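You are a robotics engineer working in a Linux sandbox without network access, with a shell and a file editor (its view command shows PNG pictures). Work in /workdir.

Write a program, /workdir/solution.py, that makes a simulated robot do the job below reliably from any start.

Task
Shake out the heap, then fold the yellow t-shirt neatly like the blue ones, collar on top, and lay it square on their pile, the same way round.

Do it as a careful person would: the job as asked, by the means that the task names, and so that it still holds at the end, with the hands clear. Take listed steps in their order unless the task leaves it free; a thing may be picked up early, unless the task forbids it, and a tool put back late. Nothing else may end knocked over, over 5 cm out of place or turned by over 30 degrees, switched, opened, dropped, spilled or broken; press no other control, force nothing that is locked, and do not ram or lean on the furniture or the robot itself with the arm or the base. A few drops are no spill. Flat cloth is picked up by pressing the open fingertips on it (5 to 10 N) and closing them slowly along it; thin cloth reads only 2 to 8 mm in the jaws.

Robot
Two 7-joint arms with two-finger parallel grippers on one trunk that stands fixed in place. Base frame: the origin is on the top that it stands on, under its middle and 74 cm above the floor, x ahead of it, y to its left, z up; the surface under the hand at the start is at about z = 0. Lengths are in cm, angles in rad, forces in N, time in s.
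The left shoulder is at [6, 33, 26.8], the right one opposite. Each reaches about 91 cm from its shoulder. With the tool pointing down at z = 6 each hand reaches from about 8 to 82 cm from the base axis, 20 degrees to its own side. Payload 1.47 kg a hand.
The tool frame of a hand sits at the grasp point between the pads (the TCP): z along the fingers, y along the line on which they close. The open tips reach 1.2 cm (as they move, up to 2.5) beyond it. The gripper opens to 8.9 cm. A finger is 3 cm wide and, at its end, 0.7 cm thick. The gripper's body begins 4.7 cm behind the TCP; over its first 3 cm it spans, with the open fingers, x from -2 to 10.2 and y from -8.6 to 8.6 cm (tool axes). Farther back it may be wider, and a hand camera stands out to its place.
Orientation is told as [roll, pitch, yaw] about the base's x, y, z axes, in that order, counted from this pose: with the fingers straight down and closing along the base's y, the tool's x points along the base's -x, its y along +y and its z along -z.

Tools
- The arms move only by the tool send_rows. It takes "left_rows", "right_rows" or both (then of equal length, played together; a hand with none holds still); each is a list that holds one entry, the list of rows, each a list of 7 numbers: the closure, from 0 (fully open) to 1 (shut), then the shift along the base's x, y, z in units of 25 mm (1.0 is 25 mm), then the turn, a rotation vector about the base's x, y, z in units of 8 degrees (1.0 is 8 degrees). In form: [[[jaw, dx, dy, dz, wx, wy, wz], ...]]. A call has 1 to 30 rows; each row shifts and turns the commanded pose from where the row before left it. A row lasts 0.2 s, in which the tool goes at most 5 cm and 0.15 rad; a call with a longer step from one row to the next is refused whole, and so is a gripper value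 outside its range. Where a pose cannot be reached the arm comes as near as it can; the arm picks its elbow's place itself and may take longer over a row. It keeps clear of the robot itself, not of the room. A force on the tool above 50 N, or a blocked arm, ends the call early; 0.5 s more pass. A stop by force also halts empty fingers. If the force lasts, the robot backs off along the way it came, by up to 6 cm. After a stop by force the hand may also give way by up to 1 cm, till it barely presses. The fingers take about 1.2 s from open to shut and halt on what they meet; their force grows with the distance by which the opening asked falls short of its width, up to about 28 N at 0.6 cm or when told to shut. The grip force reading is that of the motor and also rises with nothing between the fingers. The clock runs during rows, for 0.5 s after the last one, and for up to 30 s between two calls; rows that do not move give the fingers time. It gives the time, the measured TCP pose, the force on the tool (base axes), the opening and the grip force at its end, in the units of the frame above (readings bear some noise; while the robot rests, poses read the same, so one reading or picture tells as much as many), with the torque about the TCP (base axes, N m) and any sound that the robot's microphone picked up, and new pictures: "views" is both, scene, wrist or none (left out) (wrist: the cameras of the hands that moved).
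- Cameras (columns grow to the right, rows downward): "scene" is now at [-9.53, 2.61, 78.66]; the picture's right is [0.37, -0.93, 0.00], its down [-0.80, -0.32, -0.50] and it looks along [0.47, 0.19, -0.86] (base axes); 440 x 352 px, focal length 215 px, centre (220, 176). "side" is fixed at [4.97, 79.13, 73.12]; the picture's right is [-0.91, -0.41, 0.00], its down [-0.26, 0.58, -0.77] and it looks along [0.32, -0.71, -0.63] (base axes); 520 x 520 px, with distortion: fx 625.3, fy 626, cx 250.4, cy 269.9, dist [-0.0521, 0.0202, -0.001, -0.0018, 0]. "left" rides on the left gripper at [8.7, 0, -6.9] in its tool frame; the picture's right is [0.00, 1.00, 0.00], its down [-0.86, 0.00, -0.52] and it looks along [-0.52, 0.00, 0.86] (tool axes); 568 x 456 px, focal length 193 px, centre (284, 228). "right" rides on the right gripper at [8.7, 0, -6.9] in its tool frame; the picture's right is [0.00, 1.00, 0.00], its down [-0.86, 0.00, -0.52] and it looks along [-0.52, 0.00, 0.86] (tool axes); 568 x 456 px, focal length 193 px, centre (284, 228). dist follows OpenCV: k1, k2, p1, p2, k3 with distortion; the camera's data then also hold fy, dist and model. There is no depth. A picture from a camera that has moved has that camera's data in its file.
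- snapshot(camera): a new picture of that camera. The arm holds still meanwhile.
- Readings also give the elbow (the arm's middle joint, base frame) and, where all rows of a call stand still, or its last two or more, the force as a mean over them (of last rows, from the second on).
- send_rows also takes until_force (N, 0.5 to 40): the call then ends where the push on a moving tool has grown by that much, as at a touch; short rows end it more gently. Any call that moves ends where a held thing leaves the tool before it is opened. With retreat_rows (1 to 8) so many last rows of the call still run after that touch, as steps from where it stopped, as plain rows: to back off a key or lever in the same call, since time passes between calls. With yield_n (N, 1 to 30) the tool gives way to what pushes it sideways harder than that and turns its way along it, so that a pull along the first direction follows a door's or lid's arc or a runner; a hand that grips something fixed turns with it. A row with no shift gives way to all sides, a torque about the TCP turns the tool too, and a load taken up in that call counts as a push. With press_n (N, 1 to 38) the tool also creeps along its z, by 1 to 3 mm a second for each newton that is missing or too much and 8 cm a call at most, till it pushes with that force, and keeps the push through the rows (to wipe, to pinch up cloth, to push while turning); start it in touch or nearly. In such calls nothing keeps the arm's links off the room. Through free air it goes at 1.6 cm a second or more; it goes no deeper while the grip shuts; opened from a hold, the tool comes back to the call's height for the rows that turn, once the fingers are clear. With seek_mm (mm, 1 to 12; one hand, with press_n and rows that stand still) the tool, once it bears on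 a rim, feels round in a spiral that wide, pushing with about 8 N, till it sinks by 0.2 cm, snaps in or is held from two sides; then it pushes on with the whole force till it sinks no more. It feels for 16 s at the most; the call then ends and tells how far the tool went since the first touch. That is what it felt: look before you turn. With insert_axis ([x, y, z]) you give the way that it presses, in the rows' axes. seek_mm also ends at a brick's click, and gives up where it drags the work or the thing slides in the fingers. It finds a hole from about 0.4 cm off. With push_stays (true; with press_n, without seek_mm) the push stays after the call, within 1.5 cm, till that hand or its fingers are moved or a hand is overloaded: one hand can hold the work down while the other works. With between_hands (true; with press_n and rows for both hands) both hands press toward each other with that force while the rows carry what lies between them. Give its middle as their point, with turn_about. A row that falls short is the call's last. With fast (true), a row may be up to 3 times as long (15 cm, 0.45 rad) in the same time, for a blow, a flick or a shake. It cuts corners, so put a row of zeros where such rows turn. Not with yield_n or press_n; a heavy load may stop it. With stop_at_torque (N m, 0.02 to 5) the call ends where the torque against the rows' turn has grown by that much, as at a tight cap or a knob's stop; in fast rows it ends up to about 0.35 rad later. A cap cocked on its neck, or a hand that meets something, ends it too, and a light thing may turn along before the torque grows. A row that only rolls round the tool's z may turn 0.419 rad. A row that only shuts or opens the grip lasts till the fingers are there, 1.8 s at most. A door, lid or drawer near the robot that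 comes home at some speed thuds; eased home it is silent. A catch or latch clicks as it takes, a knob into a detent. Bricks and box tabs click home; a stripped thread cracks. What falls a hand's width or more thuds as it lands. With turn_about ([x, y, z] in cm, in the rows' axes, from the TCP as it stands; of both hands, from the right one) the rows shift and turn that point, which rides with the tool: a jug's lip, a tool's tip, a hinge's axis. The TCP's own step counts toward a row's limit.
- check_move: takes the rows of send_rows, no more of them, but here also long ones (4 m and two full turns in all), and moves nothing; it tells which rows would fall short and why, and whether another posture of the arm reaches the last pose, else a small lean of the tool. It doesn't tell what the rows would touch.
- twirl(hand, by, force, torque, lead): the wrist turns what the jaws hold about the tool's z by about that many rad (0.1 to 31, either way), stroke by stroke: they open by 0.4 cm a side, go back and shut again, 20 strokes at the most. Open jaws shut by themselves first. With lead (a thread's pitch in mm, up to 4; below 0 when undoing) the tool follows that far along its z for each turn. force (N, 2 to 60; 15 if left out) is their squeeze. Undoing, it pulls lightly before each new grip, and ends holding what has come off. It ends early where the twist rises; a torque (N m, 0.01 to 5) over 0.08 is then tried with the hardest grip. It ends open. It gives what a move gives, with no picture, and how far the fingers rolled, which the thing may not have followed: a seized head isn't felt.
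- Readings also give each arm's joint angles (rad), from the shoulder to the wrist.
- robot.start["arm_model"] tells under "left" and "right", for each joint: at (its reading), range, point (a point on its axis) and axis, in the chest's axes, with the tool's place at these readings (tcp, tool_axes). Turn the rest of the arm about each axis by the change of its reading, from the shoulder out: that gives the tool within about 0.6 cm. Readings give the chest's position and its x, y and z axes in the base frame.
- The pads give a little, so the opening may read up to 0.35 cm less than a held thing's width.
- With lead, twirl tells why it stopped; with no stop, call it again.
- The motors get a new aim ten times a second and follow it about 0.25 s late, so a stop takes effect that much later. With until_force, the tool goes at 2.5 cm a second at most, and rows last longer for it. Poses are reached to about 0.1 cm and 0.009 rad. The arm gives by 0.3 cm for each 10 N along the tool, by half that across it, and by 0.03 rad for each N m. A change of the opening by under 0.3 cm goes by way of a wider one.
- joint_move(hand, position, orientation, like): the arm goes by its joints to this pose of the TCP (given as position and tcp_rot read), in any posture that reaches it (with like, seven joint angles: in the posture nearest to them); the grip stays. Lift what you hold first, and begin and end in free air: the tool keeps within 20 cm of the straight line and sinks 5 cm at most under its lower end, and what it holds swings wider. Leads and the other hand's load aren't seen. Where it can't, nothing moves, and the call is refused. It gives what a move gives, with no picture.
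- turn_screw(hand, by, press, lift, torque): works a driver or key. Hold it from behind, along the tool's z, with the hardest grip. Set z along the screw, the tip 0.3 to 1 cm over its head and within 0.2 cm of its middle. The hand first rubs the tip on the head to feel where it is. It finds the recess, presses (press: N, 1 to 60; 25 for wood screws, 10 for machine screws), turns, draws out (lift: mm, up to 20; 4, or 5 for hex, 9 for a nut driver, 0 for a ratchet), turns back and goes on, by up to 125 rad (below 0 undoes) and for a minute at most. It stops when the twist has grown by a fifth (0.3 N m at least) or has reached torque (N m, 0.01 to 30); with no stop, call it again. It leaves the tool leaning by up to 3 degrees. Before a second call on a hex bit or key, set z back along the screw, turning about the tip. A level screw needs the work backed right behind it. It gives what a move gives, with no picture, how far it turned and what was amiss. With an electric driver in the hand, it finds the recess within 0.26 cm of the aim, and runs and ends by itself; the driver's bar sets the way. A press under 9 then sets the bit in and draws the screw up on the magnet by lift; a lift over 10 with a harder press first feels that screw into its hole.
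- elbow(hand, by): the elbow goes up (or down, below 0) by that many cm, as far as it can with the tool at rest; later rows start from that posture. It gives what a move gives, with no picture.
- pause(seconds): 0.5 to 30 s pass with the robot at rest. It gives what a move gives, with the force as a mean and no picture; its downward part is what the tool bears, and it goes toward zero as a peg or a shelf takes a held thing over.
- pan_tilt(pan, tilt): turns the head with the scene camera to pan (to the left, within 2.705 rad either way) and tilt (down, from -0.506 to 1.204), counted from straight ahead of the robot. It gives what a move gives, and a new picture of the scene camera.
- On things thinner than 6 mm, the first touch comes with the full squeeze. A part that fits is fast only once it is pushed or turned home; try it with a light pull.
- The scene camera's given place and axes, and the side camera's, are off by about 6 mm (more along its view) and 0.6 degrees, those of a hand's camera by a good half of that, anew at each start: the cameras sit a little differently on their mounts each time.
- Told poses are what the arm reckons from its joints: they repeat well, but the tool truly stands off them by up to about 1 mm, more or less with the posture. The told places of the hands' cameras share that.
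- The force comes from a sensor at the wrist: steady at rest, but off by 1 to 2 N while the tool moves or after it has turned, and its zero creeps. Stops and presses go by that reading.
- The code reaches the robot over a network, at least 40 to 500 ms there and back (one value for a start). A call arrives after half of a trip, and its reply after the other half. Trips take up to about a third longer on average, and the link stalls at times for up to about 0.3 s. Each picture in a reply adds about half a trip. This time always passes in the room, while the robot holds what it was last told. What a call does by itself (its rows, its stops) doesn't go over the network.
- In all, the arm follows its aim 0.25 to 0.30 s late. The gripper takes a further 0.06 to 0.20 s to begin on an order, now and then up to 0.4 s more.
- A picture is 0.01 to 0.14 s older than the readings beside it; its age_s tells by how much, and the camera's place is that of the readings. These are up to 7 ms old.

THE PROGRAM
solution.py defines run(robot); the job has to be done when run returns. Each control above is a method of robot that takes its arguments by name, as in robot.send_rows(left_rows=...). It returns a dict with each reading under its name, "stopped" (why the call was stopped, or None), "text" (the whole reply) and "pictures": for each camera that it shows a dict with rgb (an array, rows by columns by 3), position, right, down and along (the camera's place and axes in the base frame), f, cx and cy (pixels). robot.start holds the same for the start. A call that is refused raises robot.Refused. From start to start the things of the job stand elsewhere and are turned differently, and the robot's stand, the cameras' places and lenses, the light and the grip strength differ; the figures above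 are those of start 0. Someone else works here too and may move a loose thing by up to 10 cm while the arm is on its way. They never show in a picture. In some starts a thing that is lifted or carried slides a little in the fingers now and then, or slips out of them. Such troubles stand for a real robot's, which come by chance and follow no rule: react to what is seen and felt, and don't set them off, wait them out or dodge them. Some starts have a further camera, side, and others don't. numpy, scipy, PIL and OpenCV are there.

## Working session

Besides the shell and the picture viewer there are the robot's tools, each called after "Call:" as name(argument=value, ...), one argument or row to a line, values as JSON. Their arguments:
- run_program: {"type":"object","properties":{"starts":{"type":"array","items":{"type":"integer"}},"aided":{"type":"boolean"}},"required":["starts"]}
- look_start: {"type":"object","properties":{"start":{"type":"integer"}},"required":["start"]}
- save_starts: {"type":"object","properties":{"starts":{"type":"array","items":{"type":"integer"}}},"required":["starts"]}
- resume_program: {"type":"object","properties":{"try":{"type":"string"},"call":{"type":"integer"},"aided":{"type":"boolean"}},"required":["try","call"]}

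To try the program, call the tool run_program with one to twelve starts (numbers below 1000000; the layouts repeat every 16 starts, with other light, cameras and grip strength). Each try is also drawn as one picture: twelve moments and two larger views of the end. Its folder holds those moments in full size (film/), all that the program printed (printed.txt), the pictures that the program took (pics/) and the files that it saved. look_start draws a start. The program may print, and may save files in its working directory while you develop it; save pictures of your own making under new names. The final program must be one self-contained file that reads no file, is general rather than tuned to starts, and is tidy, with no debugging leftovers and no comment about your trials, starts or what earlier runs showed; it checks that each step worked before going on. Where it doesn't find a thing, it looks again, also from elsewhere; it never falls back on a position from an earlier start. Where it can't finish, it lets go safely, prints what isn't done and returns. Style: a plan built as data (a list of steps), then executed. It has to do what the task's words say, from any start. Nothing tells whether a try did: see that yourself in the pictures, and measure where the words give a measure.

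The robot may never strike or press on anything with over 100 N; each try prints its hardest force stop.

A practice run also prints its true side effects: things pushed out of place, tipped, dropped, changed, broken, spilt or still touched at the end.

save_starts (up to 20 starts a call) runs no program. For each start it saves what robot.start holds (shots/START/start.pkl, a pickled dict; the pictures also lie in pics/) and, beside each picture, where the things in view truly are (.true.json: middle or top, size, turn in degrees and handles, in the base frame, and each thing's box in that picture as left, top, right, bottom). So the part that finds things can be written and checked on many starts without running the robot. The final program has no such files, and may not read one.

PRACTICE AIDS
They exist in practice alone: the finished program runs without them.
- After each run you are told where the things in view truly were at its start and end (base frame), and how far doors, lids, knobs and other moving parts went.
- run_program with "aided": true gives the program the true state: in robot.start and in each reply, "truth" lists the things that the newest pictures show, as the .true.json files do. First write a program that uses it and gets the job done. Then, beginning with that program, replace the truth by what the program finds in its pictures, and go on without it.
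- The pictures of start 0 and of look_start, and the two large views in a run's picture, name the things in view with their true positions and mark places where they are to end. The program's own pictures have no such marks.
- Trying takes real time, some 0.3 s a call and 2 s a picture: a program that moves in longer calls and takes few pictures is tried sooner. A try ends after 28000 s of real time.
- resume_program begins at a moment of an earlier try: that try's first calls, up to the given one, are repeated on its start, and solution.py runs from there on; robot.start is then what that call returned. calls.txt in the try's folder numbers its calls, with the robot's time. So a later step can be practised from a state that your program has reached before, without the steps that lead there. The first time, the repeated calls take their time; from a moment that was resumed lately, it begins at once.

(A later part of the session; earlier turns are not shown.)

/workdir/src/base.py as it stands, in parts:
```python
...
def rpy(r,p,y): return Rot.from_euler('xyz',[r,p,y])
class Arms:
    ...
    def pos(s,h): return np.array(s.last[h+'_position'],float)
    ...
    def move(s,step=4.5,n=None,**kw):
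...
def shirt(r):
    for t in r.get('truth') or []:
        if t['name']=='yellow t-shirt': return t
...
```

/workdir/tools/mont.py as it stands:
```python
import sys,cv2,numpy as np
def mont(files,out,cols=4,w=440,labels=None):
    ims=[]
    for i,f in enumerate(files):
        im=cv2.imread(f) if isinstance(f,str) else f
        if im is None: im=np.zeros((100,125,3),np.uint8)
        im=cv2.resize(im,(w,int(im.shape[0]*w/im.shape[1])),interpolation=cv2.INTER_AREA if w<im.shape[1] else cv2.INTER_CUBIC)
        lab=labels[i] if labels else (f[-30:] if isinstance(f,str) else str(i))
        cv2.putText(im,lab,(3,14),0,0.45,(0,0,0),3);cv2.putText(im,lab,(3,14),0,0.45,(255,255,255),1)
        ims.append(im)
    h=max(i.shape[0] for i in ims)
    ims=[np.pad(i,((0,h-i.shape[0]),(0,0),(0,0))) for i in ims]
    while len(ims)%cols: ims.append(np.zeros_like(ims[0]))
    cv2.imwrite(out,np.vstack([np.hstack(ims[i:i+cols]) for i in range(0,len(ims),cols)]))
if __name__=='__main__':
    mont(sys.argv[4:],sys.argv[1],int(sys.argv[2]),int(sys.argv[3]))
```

```bash
cd /workdir; d=$(ls -d runs/* | tail -1); cat $d/printed.txt; python3 tools/mont.py view/a.png 4 440 $(ls $d/pics/*.png | grep -v /000_)
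```

```text
above t 2.0 None l: p[31.09, 6.63, 16.02] F[-0.1, 0.1, 0.2] o8.89 g0.0 r: p[24.92, -35.07, 44.92] F[0.0, -0.2, 0.4] o8.89 g0.1
     {'centre': [31.2, 6.6, 3.5], 'own_corners': [[28.0, 10.3, 0.1], [32.1, 6.9, 0.1], [29.9, -5.0, 0.1], [27.9, 3.2, 0.1]], 'lies_open': 0.16, 'neck': [29.5, 3.2, 5.8], 'top_z': 9.7}
down t 7.6 None l: p[31.25, 6.64, 4.12] F[0.0, 0.2, 2.5] o8.89 g0.0 r: p[24.96, -35.04, 44.91] F[0.2, 0.0, -0.2] o8.89 g0.1
     {'centre': [31.1, 6.9, 2.6], 'own_corners': [[28.1, 10.4, 0.1], [32.1, 6.9, 0.1], [29.9, -5.0, 0.4], [27.9, 3.1, 0.1]], 'lies_open': 0.17, 'neck': [29.5, 3.5, 5.2], 'top_z': 7.9}
shut t 11.6 None l: p[31.44, 6.48, 4.51] F[-0.9, 1.5, 11.9] o2.42 g25.7 r: p[24.96, -35.04, 44.91] F[0.1, -0.2, 0.0] o8.89 g0.1
     {'centre': [31.2, 6.5, 2.5], 'own_corners': [[28.2, 8.2, 0.1], [33.0, 6.7, 0.1], [29.5, -1.8, 1.3], [28.6, 3.2, 0.1]], 'lies_open': 0.14, 'neck': [29.6, 5.3, 4.3], 'top_z': 8.4}
up t 13.9 None l: p[34.81, 8.19, 34.53] F[0.0, 0.1, -0.8] o2.2 g25.8 r: p[24.97, -35.03, 44.91] F[0.1, 0.0, -0.1] o8.89 g0.0
     {'centre': [34.8, 8.1, 31.1], 'own_corners': [[36.2, 8.8, 17.2], [37.2, 8.1, 28.2], [32.9, 1.4, 26.7], [31.9, 5.5, 29.0]], 'lies_open': 0.12, 'neck': [33.0, 7.1, 34.3], 'top_z': 38.5}
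up t 16.2 None l: p[34.98, 8.03, 59.35] F[0.0, 0.0, -0.6] o2.2 g25.9 r: p[24.97, -35.05, 44.91] F[-0.1, -0.1, -0.1] o8.89 g0.1
     {'centre': [35.0, 7.9, 55.9], 'own_corners': [[36.4, 8.6, 42.0], [37.4, 7.9, 53.1], [33.2, 1.1, 51.6], [32.1, 5.3, 53.9]], 'lies_open': 0.12, 'neck': [33.2, 6.9, 59.2], 'top_z': 63.3}
shake t 27.6 None l: p[34.98, 8.05, 59.38] F[0.1, -0.3, -0.7] o2.24 g26.3 r: p[24.96, -35.05, 44.91] F[0.0, -0.1, -0.3] o8.89 g0.2
     {'centre': [35.0, 7.9, 56.0], 'own_corners': [[36.4, 8.5, 42.1], [37.5, 7.9, 53.2], [33.1, 1.3, 51.6], [32.2, 5.4, 54.0]], 'lies_open': 0.12, 'neck': [33.2, 6.9, 59.3], 'top_z': 63.5}
look t 31.7 None l: p[34.98, 8.07, 59.37] F[0.0, -0.1, -0.7] o2.2 g26.2 r: p[33.87, -30.53, 36.27] F[1.1, 0.2, -2.3] o8.89 g0.1
     {'centre': [35.0, 8.0, 56.0], 'own_corners': [[36.4, 8.4, 42.1], [37.4, 7.9, 53.2], [33.1, 1.3, 51.6], [32.2, 5.4, 54.0]], 'lies_open': 0.12, 'neck': [33.2, 7.0, 59.3], 'top_z': 63.4}
262.52845311164856
```

View /workdir/view/a.png

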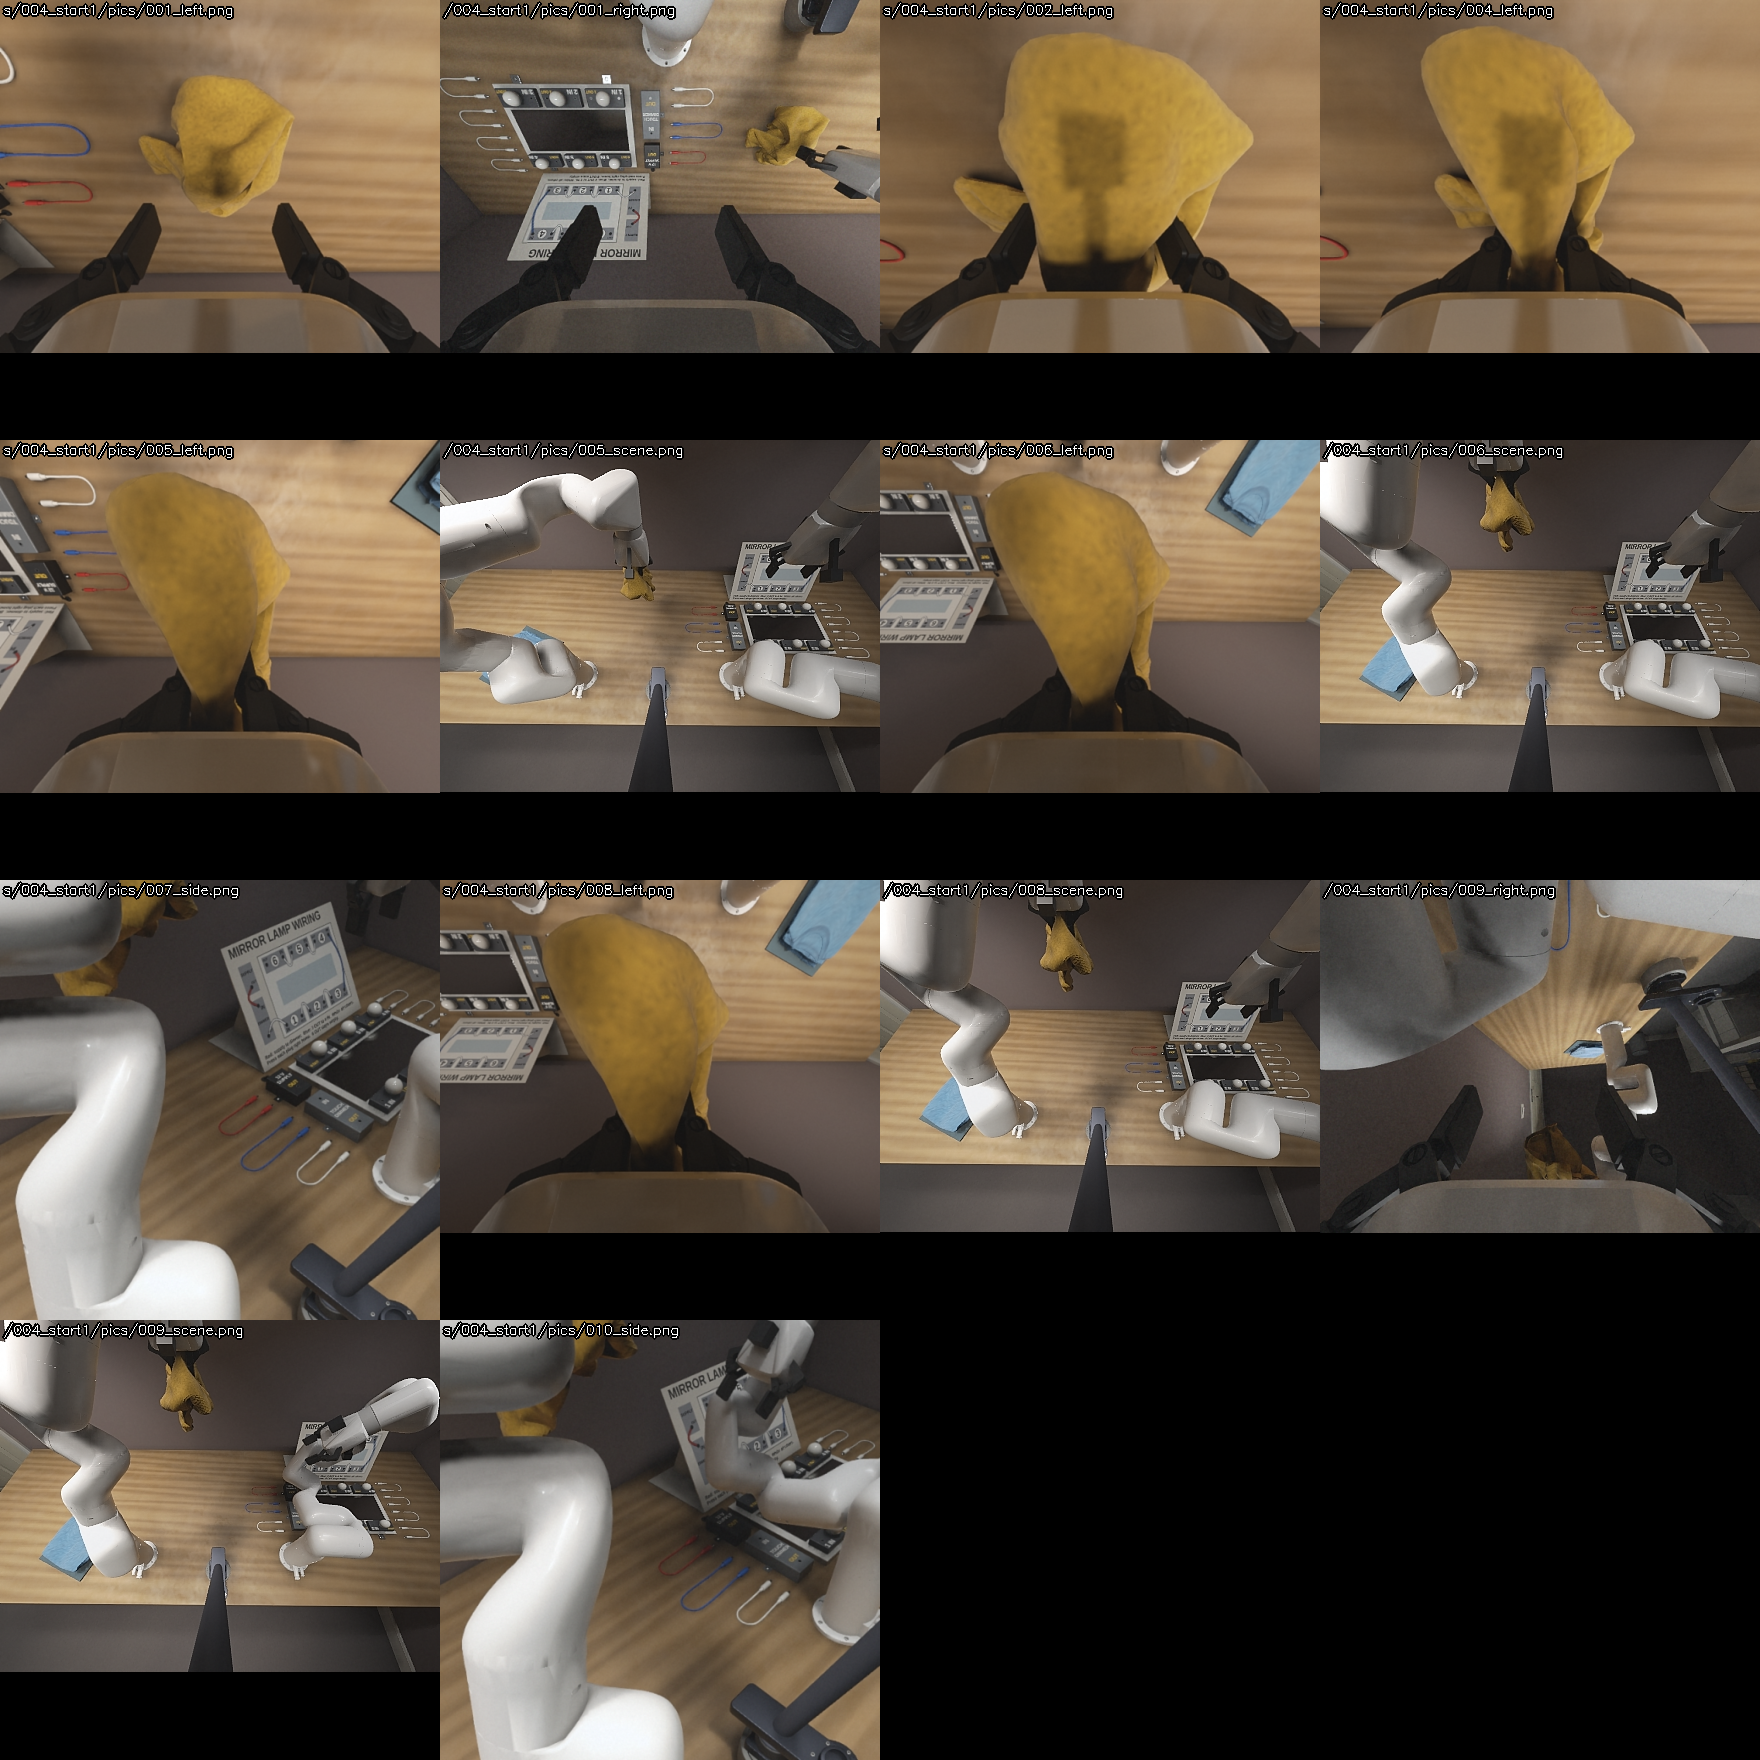

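```bash
cd /workdir; cat >> src/base.py <<'E'
T0=time.time()
def brief(tag,r):
    print(f'{tag} real {time.time()-T0:.0f} t',r['time_s'],r['stopped'],*[f"{h[0]}: p{r[h+'_position']} F{r[h+'_contact_force']} o{r[h+'_opening']} g{r[h+'_grasp_force']}" for h in('left','right')])
    t=shirt(r)
    if t: print('    ',*[t[k] for k in('centre','own_corners','lies_open','neck','top_z')])
E
cat src/base.py > solution.py; cat >> solution.py <<'E'
def run(robot):
    a=Arms(robot)
    s=shirt(robot.start); c=np.array(s['centre']); oc=np.array(s['own_corners'])
    exp={31.2:'tip',29.2:'top',33.4:'tip',29.8:'edge'}[s['centre'][0]]
    h='left'; o='right'
    if exp=='tip':
        d=c[:2]-oc[2,:2]; d/=np.linalg.norm(d); p=oc[2,:2]+2*d
        r=a.move(left=dict(p=[*p,14],R=rpy(0,0,1.57),jaw=0.4),right=dict(p=[25,-40,45])); brief('above',r)
        r=a.move(left=dict(p=[*p,3.5])); brief('above',r)
        r=a.last=robot.send_rows(left_rows=[[[0.4,0,0,0,0,0,0]]*3],press_n=6); brief('press',r)
        r=a.last=robot.send_rows(left_rows=[[[j,0,0,0,0,0,0] for j in np.linspace(0.48,1,8)]],press_n=6,views='wrist'); brief('shut',r)
        a.jaw[h]=1
    elif exp=='top':
        r=a.move(left=dict(p=[*c[:2],14],jaw=0.5),right=dict(p=[25,-40,45])); brief('above',r)
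        r=a.move(left=dict(p=[*c[:2],7.5])); brief('above',r)
        r=a.move(left=dict(jaw=1),n=5,views='wrist'); brief('shut',r)
    else:
        p=np.array(s['corners'][2][:2]); d=c[:2]-p; d/=np.linalg.norm(d); p=p+1.5*d
        r=a.move(left=dict(p=[*p,14],jaw=0.5),right=dict(p=[25,-40,45])); brief('above',r)
        r=a.move(left=dict(p=[*p,2.2])); brief('above',r)
        r=a.move(left=dict(jaw=1),n=5,views='wrist'); brief('shut',r)
    r=a.move(left=dict(p=[33,8,35],R=rpy(0,0,0)),views='scene'); brief('up',r)
    r=a.move(left=dict(p=[42,8,70],R=rpy(0,0,-0.6)*rpy(0,-1.2,0)),views='scene'); brief('up',r)
    rows=[]
    for k in range(3): rows+=[[1,0,0,-4,0,0,0],[1,0,0,0,0,0,0],[1,0,0,4,0,0,0],[1,0,0,0,0,0,0]]
    r=a.last=robot.send_rows(left_rows=[rows],fast=True,views='scene'); brief('shake',r)
    z=shirt(r); low=min(q[2] for q in z['own_corners']); L=a.pos(h)[2]-low
    r=a.move(left=dict(p=[40,0,L],R=rpy(0,0,-0.6)*rpy(0,-0.8,0))); brief('touch',r)
    r=a.move(left=dict(p=[40,L*0.9,5],R=rpy(0,0,0)),views='scene'); brief('laid',r)
    r=a.move(right=dict(p=[40,10,40],R=rpy(0,0.5,0)),views='wrist'); brief('look',r)
E
```

```text
(no output)
```

Call:
run_program(
  starts=[1,2,3,4],
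  aided=true,
)

```text
start 1: the program ran to its end; ended at 37 s after 10 calls; force stops 0; side effects: wt tee is still touched; picture: runs/005_start1/film.png
truly, at the start (base frame, cm): yellow t-shirt middle [31.2, 6.6, 3.5], its own corners (two of the hem, then the upper outer ends) [[28.0, 10.3, 0.1], [32.1, 6.9, 0.1], [29.9, -5.0, 0.1], [27.9, 3.2, 0.1]], the middle of its top edge [29.5, 3.2, 5.8], 16% lying open; red link lead middle [39.8, -22.0, 0.3]; red barrel plug middle [42.0, -29.3, 0.6], turned -176.0 degrees; blue link lead middle [29.8, -20.0, 0.2]; red barrel plug middle [37.6, -29.3, 0.6], turned -3.0 degrees; blue barrel plug middle [32.0, -29.3, 0.6], turned 180.0 degrees; blue barrel plug middle [27.6, -29.3, 0.6], turned 0.0 degrees; white link lead middle [19.8, -22.5, 0.3]; white barrel plug middle [22.0, -29.3, 0.6], turned -175.0 degrees; white barrel plug middle [17.6, -29.3, 0.6], turned -4.0 degrees
truly, at the end (base frame, cm): yellow t-shirt middle [42.8, 22.9, 1.8], its own corners (two of the hem, then the upper outer ends) [[42.2, 1.6, 0.2], [37.9, 13.3, 1.6], [37.0, 46.8, 2.7], [47.7, 4.4, 1.0]], the middle of its top edge [37.9, 27.7, 3.5], 28% lying open; folded blue t-shirt middle [13.1, 62.0, 1.9], turned -114.0 degrees; folded blue t-shirt middle [12.1, 61.7, 4.0], turned -111.0 degrees; pile board middle [12.8, 61.8, 0.5], turned -112.0 degrees
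 o8.89 g0.1
     [31.2, 6.6, 3.5] [[28.0, 10.3, 0.1], [32.1, 6.9, 0.1], [29.9, -5.0, 0.1], [27.9, 3.2, 0.1]] 0.16 [29.5, 3.2, 5.8] 9.7
above real 6 t 4.5 None l: p[30.22, -3.0, 3.53] F[-2.7, 2.1, 2.4] o5.28 g0.1 r: p[24.94, -40.07, 45.03] F[0.2, -0.1, -0.1] o8.89 g0.1
     [31.2, 6.6, 3.5] [[28.0, 10.3, 0.1], [32.1, 6.9, 0.1], [30.0, -5.3, 0.1], [27.9, 3.2, 0.1]] 0.17 [29.5, 3.2, 5.8] 9.7
press real 13 t 5.8 None l: p[30.2, -2.98, 3.29] F[-2.9, 1.9, 2.4] o5.28 g0.2 r: p[24.94, -40.07, 45.03] F[0.3, -0.1, -0.1] o8.89 g0.0
     [31.2, 6.6, 3.5] [[28.0, 10.3, 0.1], [32.1, 6.9, 0.1], [30.0, -5.3, 0.1], [27.9, 3.2, 0.1]] 0.16 [29.4, 3.1, 5.8] 9.7
shut real 105 t 18.6 None l: p[30.24, -3.02, 2.88] F[-1.7, 2.3, 6.0] o0.66 g3.5 r: p[24.94, -40.07, 45.03] F[0.0, -0.1, 0.0] o8.89 g0.0
     [30.9, 6.5, 3.5] [[28.0, 10.3, 0.1], [32.1, 6.9, 0.1], [30.1, -5.9, 0.6], [27.9, 3.2, 0.1]] 0.16 [28.9, 3.0, 5.7] 9.5
up real 137 t 21.9 None l: p[32.87, 8.06, 34.82] F[-0.1, 0.1, -0.4] o0.45 g28.2 r: p[24.94, -40.07, 45.03] F[0.0, -0.1, 0.0] o8.89 g0.0
     [33.1, 8.6, 11.2] [[27.9, 10.2, 0.2], [32.2, 6.6, 0.2], [29.9, 8.4, 32.6], [26.0, 2.9, 0.1]] 0.12 [31.0, 7.9, 19.0] 35.2
up real 161 t 24.9 None l: p[42.02, 7.94, 69.98] F[1.9, -0.7, -5.6] o0.38 g28.1 r: p[24.94, -40.07, 45.03] F[0.0, 0.0, -0.1] o8.89 g0.0
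     [47.0, 5.7, 45.4] [[47.8, 4.8, 19.4], [44.7, 10.7, 35.3], [43.1, 7.6, 66.4], [49.9, 0.9, 26.6]] 0.1 [42.8, -1.8, 53.2] 72.3
shake real 187 t 28.0 None l: p[42.01, 7.98, 70.03] F[1.9, -0.8, -5.6] o0.45 g27.8 r: p[24.94, -40.07, 45.03] F[0.0, -0.2, -0.1] o8.89 g0.0
     [45.4, 6.5, 45.2] [[44.6, 5.4, 18.4], [42.4, 10.0, 35.1], [43.1, 7.6, 66.5], [48.6, 3.4, 26.1]] 0.1 [43.2, -1.6, 52.9] 72.4
touch real 200 t 29.7 None l: p[40.01, 0.02, 51.62] F[1.6, -0.6, -4.2] o0.45 g27.7 r: p[24.94, -40.07, 45.04] F[0.0, -0.2, -0.1] o8.89 g0.1
     [42.8, -1.9, 25.4] [[43.1, -3.9, 0.2], [38.4, 0.2, 15.4], [39.8, 0.5, 47.9], [46.2, -4.3, 6.1]] 0.09 [42.3, -9.9, 33.0] 53.1
laid real 234 t 33.7 None l: p[39.94, 46.5, 4.96] F[-0.2, 0.0, -0.2] o0.38 g27.6 r: p[24.94, -40.07, 45.03] F[0.0, -0.1, 0.0] o8.89 g0.0
     [42.8, 22.9, 1.8] [[42.2, 1.6, 0.2], [37.9, 13.3, 1.6], [36.9, 46.8, 2.7], [47.7, 4.4, 1.0]] 0.28 [37.9, 27.7, 3.5] 6.0
look real 263 t 37.1 None l: p[40.02, 46.51, 4.94] F[-0.1, -0.2, -0.1] o0.38 g28.4 r: p[39.24, 7.08, 40.24] F[-0.1, -1.1, 0.2] o8.89 g0.0
     [42.8, 22.9, 1.8] [[42.2, 1.6, 0.2], [37.9, 13.3, 1.6], [37.0, 46.8, 2.7], [47.7, 4.4, 1.0]] 0.28 [37.9, 27.7, 3.5] 6.0

start 2: the program ran to its end; ended at 25 s after 9 calls; force stops 0; side effects: wt tee is still touched; picture: runs/005_start2/film.png
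truly, at the start (base frame, cm): yellow t-shirt middle [29.2, -0.6, 3.5], its own corners (two of the hem, then the upper outer ends) [[25.1, 2.1, 0.1], [30.0, 0.0, 0.1], [31.3, -12.1, 0.1], [27.1, -4.8, 0.1]], the middle of its top edge [28.5, -4.4, 5.8], 16% lying open; red link lead middle [39.8, -27.0, 0.3]; blue link lead middle [29.8, -25.0, 0.2]; red barrel plug middle [42.0, -34.3, 0.6], turned -176.0 degrees; red barrel plug middle [37.6, -34.3, 0.6], turned -3.0 degrees; blue barrel plug middle [32.0, -34.3, 0.6], turned 180.0 degrees; blue barrel plug middle [27.6, -34.3, 0.6], turned 0.0 degrees; white link lead middle [19.8, -27.5, 0.3]; white barrel plug middle [22.0, -34.3, 0.6], turned -175.0 degrees; white barrel plug middle [17.6, -34.3, 0.6], turned -4.0 degrees
truly, at the end (base frame, cm): yellow t-shirt middle [36.8, 26.2, 1.7], its own corners (two of the hem, then the upper outer ends) [[37.9, 6.2, 0.2], [32.5, 8.1, 1.1], [44.3, 28.5, 1.6], [28.3, 16.3, 2.3]], the middle of its top edge [41.1, 37.9, 3.1], 29% lying open; folded blue t-shirt middle [13.9, 57.2, 1.9], turned -110.0 degrees; folded blue t-shirt middle [12.9, 57.1, 4.0], turned -107.0 degrees; pile board middle [13.5, 57.2, 0.5], turned -109.0 degrees
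above real 2 t 2.1 None l: p[29.18, -0.69, 14.03] F[-0.5, 0.2, 0.6] o4.4 g0.0 r: p[24.93, -39.97, 45.0] F[0.1, 0.3, -0.1] o8.88 g0.0
     [29.2, -0.6, 3.5] [[25.1, 2.1, 0.1], [30.0, 0.0, 0.1], [31.3, -12.1, 0.1], [27.1, -4.8, 0.1]] 0.16 [28.5, -4.4, 5.8] 9.7
above real 6 t 3.3 None l: p[29.21, -0.51, 7.5] F[-0.5, 0.2, 1.4] o4.4 g0.0 r: p[24.98, -39.96, 45.0] F[-0.1, 0.0, 0.1] o8.88 g0.0
     [29.0, -0.5, 2.8] [[25.1, 2.2, 0.1], [30.2, -0.7, 0.2], [31.6, -12.7, 0.1], [27.1, -4.9, 0.1]] 0.17 [28.5, -5.0, 3.9] 7.1
shut real 34 t 6.5 None l: p[29.28, -0.54, 7.47] F[-0.2, 0.2, 1.0] o0.64 g20.4 r: p[24.98, -39.97, 45.0] F[-0.1, 0.1, 0.2] o8.88 g0.2
     [29.0, -0.7, 2.8] [[25.1, 2.1, 0.1], [30.2, -0.7, 0.2], [31.3, -12.7, 0.4], [27.0, -5.1, 0.1]] 0.17 [29.1, -4.0, 4.2] 7.5
up real 54 t 8.9 None l: p[32.94, 8.05, 35.0] F[-0.1, 0.5, -0.4] o0.6 g20.0 r: p[24.98, -39.96, 45.0] F[0.0, 0.3, 0.1] o8.88 g0.1
     [30.7, 6.9, 16.9] [[24.0, 3.4, 0.7], [28.8, 1.8, 0.4], [35.3, 1.2, 20.3], [27.6, 1.2, 7.2]] 0.1 [33.1, 4.8, 30.0] 34.9
up real 75 t 11.8 None l: p[42.05, 7.94, 70.04] F[0.0, -0.4, -1.3] o0.6 g19.9 r: p[24.98, -39.96, 45.0] F[0.1, -0.1, 0.2] o8.88 g0.1
     [44.7, 5.9, 51.3] [[45.2, 8.8, 24.8], [44.7, 1.3, 34.0], [51.0, 0.0, 60.4], [41.3, 2.0, 40.1]] 0.08 [45.0, 3.3, 67.0] 75.8
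shake real 99 t 15.0 None l: p[42.0, 7.87, 70.02] F[0.3, -0.3, -0.5] o0.56 g19.5 r: p[24.98, -39.96, 45.0] F[-0.1, 0.1, 0.1] o8.88 g0.0
     [43.8, 6.0, 51.1] [[42.2, 8.8, 23.8], [44.6, 2.3, 33.7], [49.9, 1.4, 59.5], [40.9, 2.2, 39.8]] 0.07 [44.6, 2.9, 67.2] 75.7
touch real 117 t 17.3 None l: p[40.05, 0.02, 46.17] F[0.1, -0.4, -0.6] o0.56 g19.4 r: p[24.98, -39.96, 45.0] F[0.0, 0.1, 0.2] o8.88 g0.1
     [40.1, -0.7, 26.6] [[39.0, 3.8, 0.2], [38.6, -5.6, 9.1], [45.1, -6.3, 33.1], [35.6, -3.9, 15.8]] 0.08 [41.7, -4.3, 41.7] 50.3
laid real 149 t 20.9 None l: p[40.11, 41.63, 5.02] F[-0.4, 0.0, 0.5] o0.56 g19.5 r: p[24.98, -39.96, 44.99] F[0.1, 0.2, 0.3] o8.88 g0.0
     [36.8, 26.2, 1.7] [[37.9, 6.2, 0.2], [32.6, 8.1, 1.1], [44.3, 28.5, 1.6], [28.3, 16.3, 2.3]] 0.29 [41.1, 37.9, 3.1] 5.0
look real 183 t 24.3 None l: p[40.06, 41.63, 5.0] F[-0.2, 0.3, 0.3] o0.56 g18.8 r: p[39.15, 7.18, 40.21] F[-0.1, 0.1, 0.6] o8.88 g0.0
     [36.8, 26.2, 1.7] [[37.9, 6.2, 0.2], [32.5, 8.1, 1.1], [44.3, 28.5, 1.7], [28.3, 16.3, 2.3]] 0.29 [41.1, 37.9, 3.1] 4.9

start 3: the program ran to its end; ended at 34 s after 10 calls; force stops 0; side effects: wt tee is still touched; picture: runs/005_start3/film.png
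truly, at the start (base frame, cm): yellow t-shirt middle [33.4, 0.5, 3.5], its own corners (two of the hem, then the upper outer ends) [[30.0, 4.1, 0.1], [34.3, 0.9, 0.1], [32.9, -11.2, 0.1], [30.4, -3.1, 0.1]], the middle of its top edge [31.9, -3.0, 5.8], 16% lying open; red link lead middle [44.8, -27.0, 0.3]; blue link lead middle [34.8, -25.0, 0.2]; red barrel plug middle [42.6, -34.3, 0.6], turned -3.0 degrees; blue barrel plug middle [37.0, -34.3, 0.6], turned 180.0 degrees; red barrel plug middle [47.0, -34.3, 0.6], turned -176.0 degrees; blue barrel plug middle [32.6, -34.3, 0.6], turned 0.0 degrees; white link lead middle [24.8, -27.5, 0.3]; white barrel plug middle [27.0, -34.3, 0.6], turned -175.0 degrees; white barrel plug middle [22.6, -34.3, 0.6], turned -4.0 degrees
truly, at the end (base frame, cm): yellow t-shirt middle [43.5, 24.0, 1.6], its own corners (two of the hem, then the upper outer ends) [[41.8, -1.2, 0.3], [36.0, 14.5, 1.5], [38.4, 46.9, 2.2], [49.4, 5.9, 0.1]], the middle of its top edge [39.2, 28.7, 4.3], 31% lying open; folded blue t-shirt middle [16.7, 66.8, 1.9], turned -118.0 degrees; folded blue t-shirt middle [15.7, 66.3, 4.0], turned -116.0 degrees; pile board middle [16.3, 66.3, 0.5], turned -117.0 degrees
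 -0.2] o8.88 g0.0
     [33.4, 0.5, 3.5] [[30.0, 4.1, 0.1], [34.3, 0.9, 0.1], [32.9, -11.2, 0.1], [30.4, -3.1, 0.1]] 0.16 [31.9, -3.0, 5.8] 9.7
above real 6 t 4.5 None l: p[32.93, -9.17, 3.61] F[-0.7, -0.8, -0.2] o5.28 g0.0 r: p[25.0, -40.03, 45.0] F[0.1, 0.1, -0.2] o8.88 g0.1
     [33.4, 0.5, 3.5] [[30.0, 4.1, 0.1], [34.3, 0.9, 0.1], [33.0, -11.3, 0.1], [30.4, -3.1, 0.1]] 0.16 [31.9, -3.0, 5.8] 9.7
press real 15 t 5.9 None l: p[32.96, -9.11, 2.75] F[-0.6, -0.8, -0.4] o5.28 g0.1 r: p[25.0, -40.04, 45.0] F[0.0, 0.1, -0.1] o8.88 g0.0
     [33.4, 0.5, 3.5] [[30.0, 4.1, 0.1], [34.3, 0.9, 0.1], [33.5, -11.4, 0.1], [30.4, -3.1, 0.1]] 0.16 [31.9, -3.1, 5.8] 9.7
shut real 78 t 14.5 None l: p[33.1, -9.26, 2.85] F[1.2, -1.2, 5.9] o0.72 g3.3 r: p[25.0, -40.03, 45.0] F[0.0, 0.2, -0.1] o8.88 g0.2
     [33.2, 0.5, 3.5] [[30.0, 4.1, 0.1], [34.3, 0.9, 0.1], [32.9, -11.2, 0.2], [30.4, -3.1, 0.1]] 0.16 [31.5, -3.1, 5.7] 9.5
up real 111 t 17.9 None l: p[32.88, 8.22, 34.59] F[0.3, -0.5, -0.6] o0.45 g27.5 r: p[25.0, -40.03, 45.0] F[0.0, 0.0, -0.1] o8.88 g0.1
     [33.9, 6.0, 12.1] [[30.0, 4.7, 0.4], [33.6, 1.3, 2.2], [31.1, 8.3, 31.9], [26.5, -2.2, 0.1]] 0.14 [29.3, 9.4, 18.0] 35.3
up real 135 t 20.8 None l: p[41.93, 8.02, 69.99] F[0.5, -0.2, -1.1] o0.39 g28.0 r: p[25.0, -40.03, 45.0] F[0.0, 0.1, -0.3] o8.88 g0.0
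     [46.4, 6.3, 45.3] [[47.4, 4.0, 18.4], [40.1, 11.3, 35.2], [43.6, 7.0, 67.4], [52.0, 2.8, 26.9]] 0.11 [45.5, -1.4, 53.3] 72.5
shake real 161 t 24.3 None l: p[41.88, 7.98, 70.04] F[0.6, -0.6, -0.9] o0.39 g27.3 r: p[25.0, -40.05, 45.0] F[0.1, 0.0, -0.1] o8.88 g0.1
     [45.1, 6.6, 45.1] [[44.5, 5.0, 18.0], [39.0, 9.7, 35.0], [43.6, 6.9, 67.5], [49.4, 3.3, 26.3]] 0.11 [44.4, -1.2, 53.0] 72.5
touch real 176 t 26.2 None l: p[39.97, -0.03, 52.02] F[0.4, -0.1, -0.3] o0.39 g26.9 r: p[25.0, -40.04, 45.0] F[0.2, 0.0, -0.2] o8.88 g0.1
     [42.7, -1.7, 25.9] [[42.3, -3.4, 0.2], [36.1, 0.0, 15.8], [40.7, -0.5, 48.8], [46.9, -5.0, 6.9]] 0.11 [42.0, -9.2, 33.6] 53.7
laid real 214 t 30.1 None l: p[39.9, 46.8, 4.99] F[-0.1, -0.3, 0.0] o0.39 g27.4 r: p[25.01, -40.03, 45.0] F[-0.1, 0.2, -0.1] o8.88 g0.0
     [43.5, 24.0, 1.6] [[41.8, -1.2, 0.3], [36.0, 14.5, 1.5], [38.3, 46.9, 2.2], [49.4, 5.9, 0.1]] 0.31 [39.1, 28.7, 4.2] 6.0
look real 247 t 33.7 None l: p[40.02, 46.8, 5.0] F[-0.1, -0.3, 0.1] o0.39 g26.8 r: p[39.17, 7.25, 40.23] F[-0.6, 0.1, 1.1] o8.88 g0.1
     [43.5, 24.0, 1.6] [[41.8, -1.2, 0.3], [36.0, 14.5, 1.5], [38.4, 46.9, 2.2], [49.4, 5.9, 0.1]] 0.31 [39.2, 28.7, 4.3] 6.0

start 4: the program ran to its end; ended at 24 s after 9 calls; force stops 0; side effects: wt tee is still touched; picture: runs/005_start4/film.png
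truly, at the start (base frame, cm): yellow t-shirt middle [29.8, 7.6, 3.5], its own corners (two of the hem, then the upper outer ends) [[27.0, 11.6, 0.1], [30.8, 7.8, 0.1], [27.4, -3.9, 0.1], [26.2, 4.4, 0.1]], the middle of its top edge [27.8, 4.3, 5.8], 16% lying open; red link lead middle [39.8, -22.0, 0.3]; red barrel plug middle [42.0, -29.3, 0.6], turned -176.0 degrees; blue link lead middle [29.8, -20.0, 0.2]; red barrel plug middle [37.6, -29.3, 0.6], turned -3.0 degrees; blue barrel plug middle [32.0, -29.3, 0.6], turned 180.0 degrees; blue barrel plug middle [27.6, -29.3, 0.6], turned 0.0 degrees; white link lead middle [19.8, -22.5, 0.3]; white barrel plug middle [22.0, -29.3, 0.6], turned -175.0 degrees; white barrel plug middle [17.6, -29.3, 0.6], turned -4.0 degrees
truly, at the end (base frame, cm): yellow t-shirt middle [39.5, 19.9, 2.0], its own corners (two of the hem, then the upper outer ends) [[37.5, 27.3, 6.9], [32.5, 26.3, 5.1], [36.3, 9.6, 0.1], [42.1, 0.7, 0.9]], the middle of its top edge [46.1, 5.7, 1.8], 27% lying open
above real 2 t 2.2 None l: p[39.35, 5.18, 13.97] F[-0.2, -0.2, 0.0] o4.44 g0.0 r: p[24.95, -40.01, 44.97] F[0.0, 0.0, -0.1] o8.89 g0.0
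     [29.8, 7.6, 3.5] [[27.0, 11.6, 0.1], [30.8, 7.8, 0.1], [27.4, -3.9, 0.1], [26.2, 4.4, 0.1]] 0.16 [27.8, 4.3, 5.8] 9.7
above real 14 t 4.2 None l: p[39.58, 5.2, 2.72] F[0.3, -0.5, 5.8] o4.13 g0.1 r: p[24.98, -39.98, 44.98] F[0.1, 0.0, 0.1] o8.89 g0.0
     [30.1, 7.2, 3.2] [[27.2, 11.5, 0.2], [30.8, 7.6, 0.1], [26.8, -4.4, 0.1], [26.2, 4.5, 0.1]] 0.16 [27.8, 4.1, 5.6] 9.4
shut real 38 t 7.0 None l: p[39.66, 5.05, 3.16] F[-0.6, -0.3, 15.3] o0.73 g16.8 r: p[24.98, -39.98, 44.98] F[-0.1, 0.2, -0.1] o8.89 g0.0
     [30.2, 7.2, 3.3] [[27.3, 11.5, 0.2], [30.8, 7.5, 0.1], [26.7, -4.4, 0.1], [26.2, 4.5, 0.1]] 0.16 [27.8, 4.1, 5.7] 9.4
up real 59 t 9.5 None l: p[32.68, 8.28, 34.09] F[0.1, 0.3, -0.5] o0.63 g14.9 r: p[24.99, -39.97, 44.98] F[0.1, 0.1, 0.1] o8.89 g0.0
     [28.2, 9.4, 14.3] [[31.9, 2.4, 17.8], [29.6, 1.1, 24.0], [24.7, 3.4, 1.6], [26.2, 6.1, 0.1]] 0.13 [29.2, 13.3, 1.0] 34.4
up real 79 t 12.1 None l: p[42.04, 7.98, 70.02] F[-2.5, -1.0, 0.6] o0.63 g15.0 r: p[24.99, -39.98, 44.98] F[-0.1, 0.0, 0.1] o8.89 g0.0
     [45.9, 6.6, 49.2] [[44.2, -2.1, 56.1], [41.9, 0.7, 58.0], [42.4, 10.2, 33.7], [44.6, 0.7, 31.4]] 0.1 [50.6, 3.8, 36.7] 71.0
shake real 101 t 15.2 None l: p[41.99, 7.99, 70.05] F[-2.5, -0.8, 0.7] o0.63 g15.0 r: p[24.99, -39.98, 44.98] F[0.3, -0.2, 0.0] o8.89 g0.0
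     [44.9, 7.3, 48.9] [[44.5, -1.7, 55.8], [41.7, 0.9, 57.1], [40.4, 10.9, 33.9], [43.4, 1.2, 30.8]] 0.1 [48.3, 5.6, 33.3] 71.1
touch real 117 t 17.4 None l: p[40.07, -0.03, 39.25] F[-1.6, -0.2, 0.0] o0.63 g14.5 r: p[24.98, -39.98, 44.98] F[0.2, -0.1, 0.1] o8.89 g0.1
     [40.7, 0.6, 17.5] [[39.2, -7.8, 23.4], [36.7, -5.4, 26.1], [36.5, 4.2, 2.9], [37.4, -3.8, 0.1]] 0.1 [43.1, -0.9, 1.5] 39.2
laid real 143 t 20.3 None l: p[39.96, 35.27, 5.03] F[0.0, -0.3, 0.3] o0.63 g14.3 r: p[24.99, -39.98, 44.98] F[0.0, -0.2, -0.1] o8.89 g0.2
     [39.5, 19.9, 2.0] [[36.7, 26.3, 7.4], [32.5, 26.3, 5.1], [36.3, 9.6, 0.1], [42.1, 0.7, 0.9]] 0.27 [46.1, 5.7, 1.8] 7.4
look real 173 t 23.7 None l: p[39.94, 35.24, 5.05] F[-0.2, -0.1, 0.5] o0.63 g14.8 r: p[39.13, 7.19, 40.36] F[0.1, -0.1, 0.2] o8.89 g0.0
     [39.5, 19.9, 2.0] [[37.5, 27.3, 6.9], [32.5, 26.3, 5.1], [36.3, 9.6, 0.1], [42.1, 0.7, 0.9]] 0.27 [46.1, 5.7, 1.8] 6.9
```

```bash
cd /workdir; python3 tools/mont.py view/a.png 6 330 $(for d in $(ls -d runs/* | tail -4); do ls $d/pics/*.png | grep -v /000_; done)
```

```text
(no output)
```

View /workdir/view/a.png

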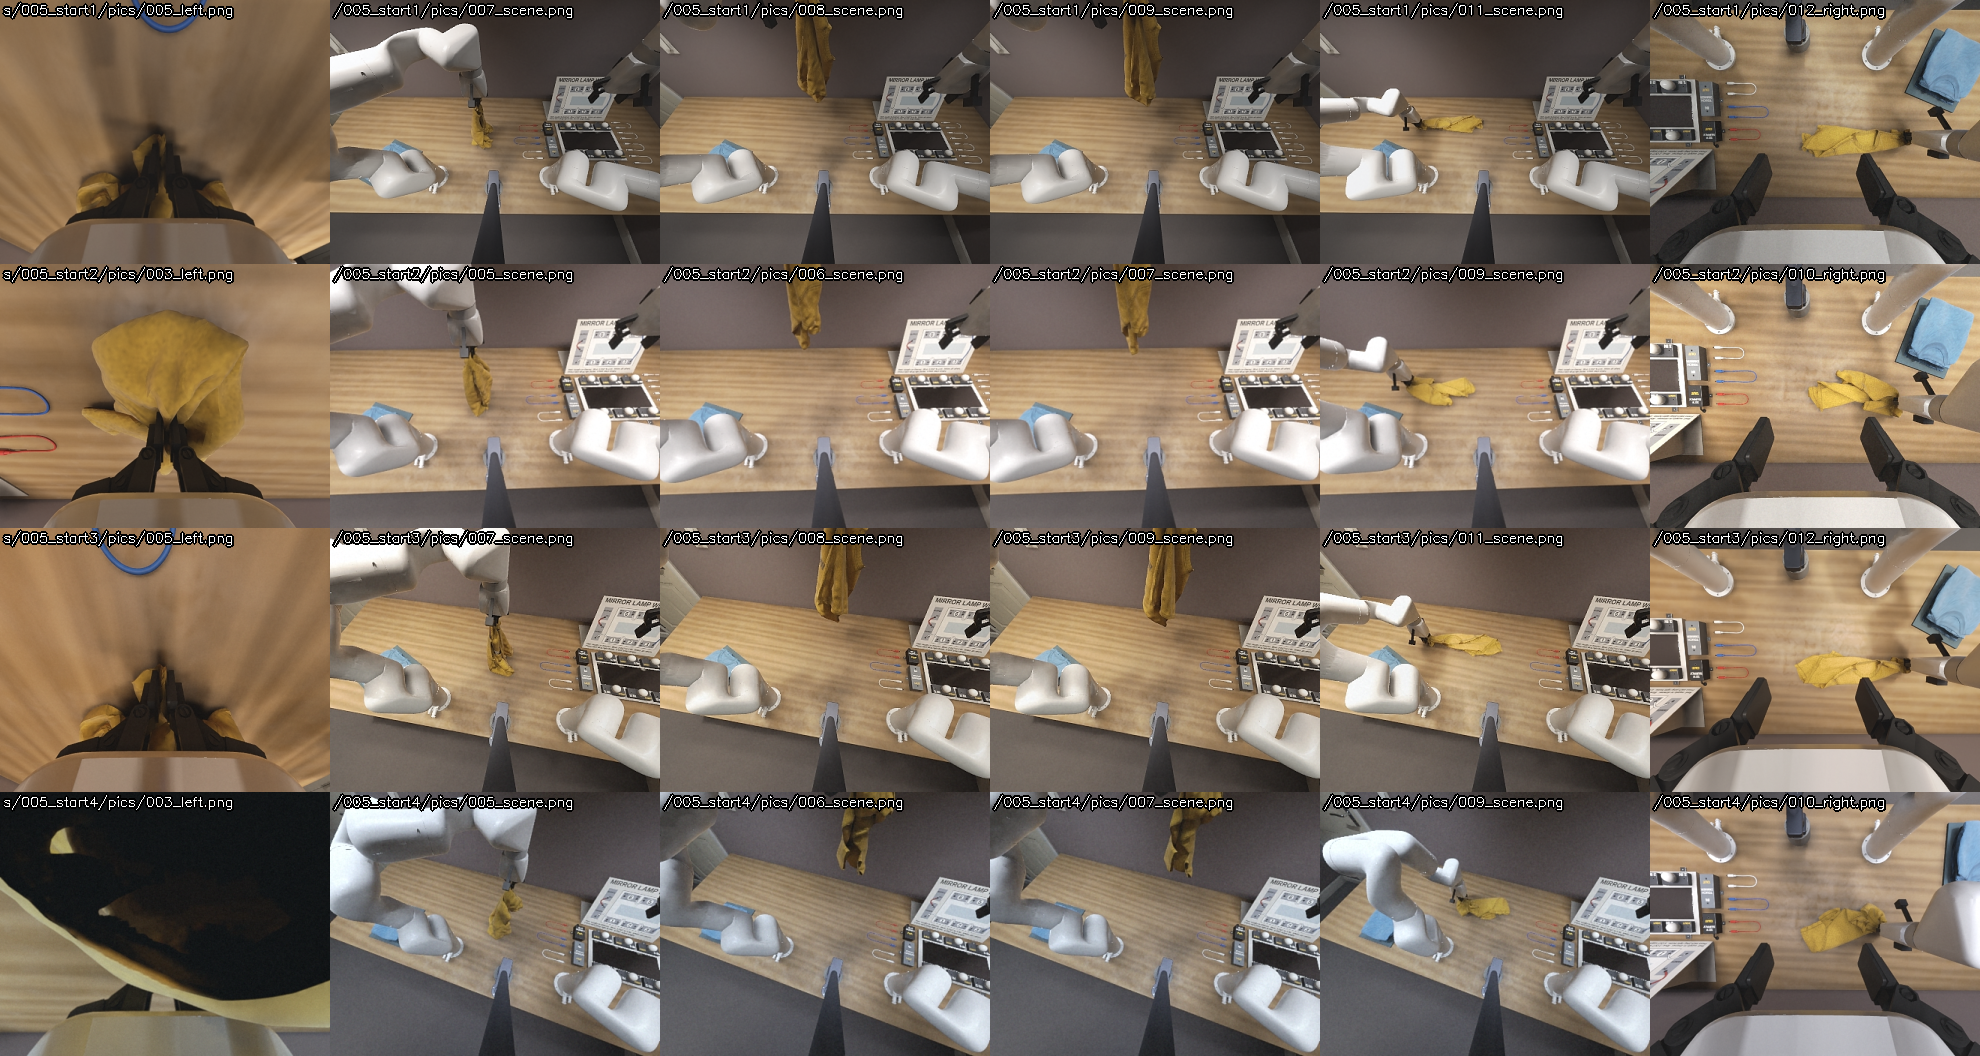

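```bash
cd /workdir; cat > tools/ortho.py <<'E'
import json,cv2,numpy as np,sys
def load(png):
    c=json.load(open(png[:-4]+'.json')); c={k:(np.array(v) if isinstance(v,list) else v) for k,v in c.items()}
    c['rgb']=cv2.imread(png)[...,::-1].copy(); return c
def project(c,P):
    d=np.asarray(P,float)-c['position']; z=d@c['along']; x=d@c['right']/z; y=d@c['down']/z
    if 'dist' in c:
        k1,k2,p1,p2,k3=c['dist']; r2=x*x+y*y; k=1+r2*(k1+r2*(k2+r2*k3))
        x,y=x*k+2*p1*x*y+p2*(r2+2*x*x),y*k+p1*(r2+2*y*y)+2*p2*x*y
    return np.stack([c['cx']+c['f']*x,c['cy']+c.get('fy',c['f'])*y],-1)
def ortho(c,x0,x1,y0,y1,z=0.5,s=10,grid=True):
    X,Y=np.meshgrid(np.arange(x1,x0,-1/s),np.arange(y1,y0,-1/s),indexing='ij')
    uv=project(c,np.stack([X,Y,X*0+z],-1)).astype(np.float32)-0.5
    im=cv2.remap(c['rgb'],uv[...,0],uv[...,1],cv2.INTER_CUBIC)[...,::-1].copy()
    if grid:
        for x in range(int(np.ceil(x0/10))*10,int(x1)+1,10):
            for y in range(int(np.ceil(y0/10))*10,int(y1)+1,10):
                cv2.drawMarker(im,(int((y1-y)*s),int((x1-x)*s)),(255,255,255),0,5)
            cv2.putText(im,str(x),(0,int((x1-x)*s)+4),0,0.35,(255,255,255))
        for y in range(int(np.ceil(y0/10))*10,int(y1)+1,10): cv2.putText(im,str(y),(int((y1-y)*s)-6,im.shape[0]-3),0,0.35,(255,255,255))
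    return im
E
python3 - <<'E'
import sys; sys.path.insert(0,'tools')
from ortho import *; from mont import mont
fs=['runs/005_start1/pics/012_right.png','runs/005_start2/pics/010_right.png','runs/005_start3/pics/012_right.png','runs/005_start4/pics/010_right.png']
mont([ortho(load(f),15,75,-15,55,z=1.5) for f in fs],'view/a.png',2,700)
E
```

```text
(no output)
```

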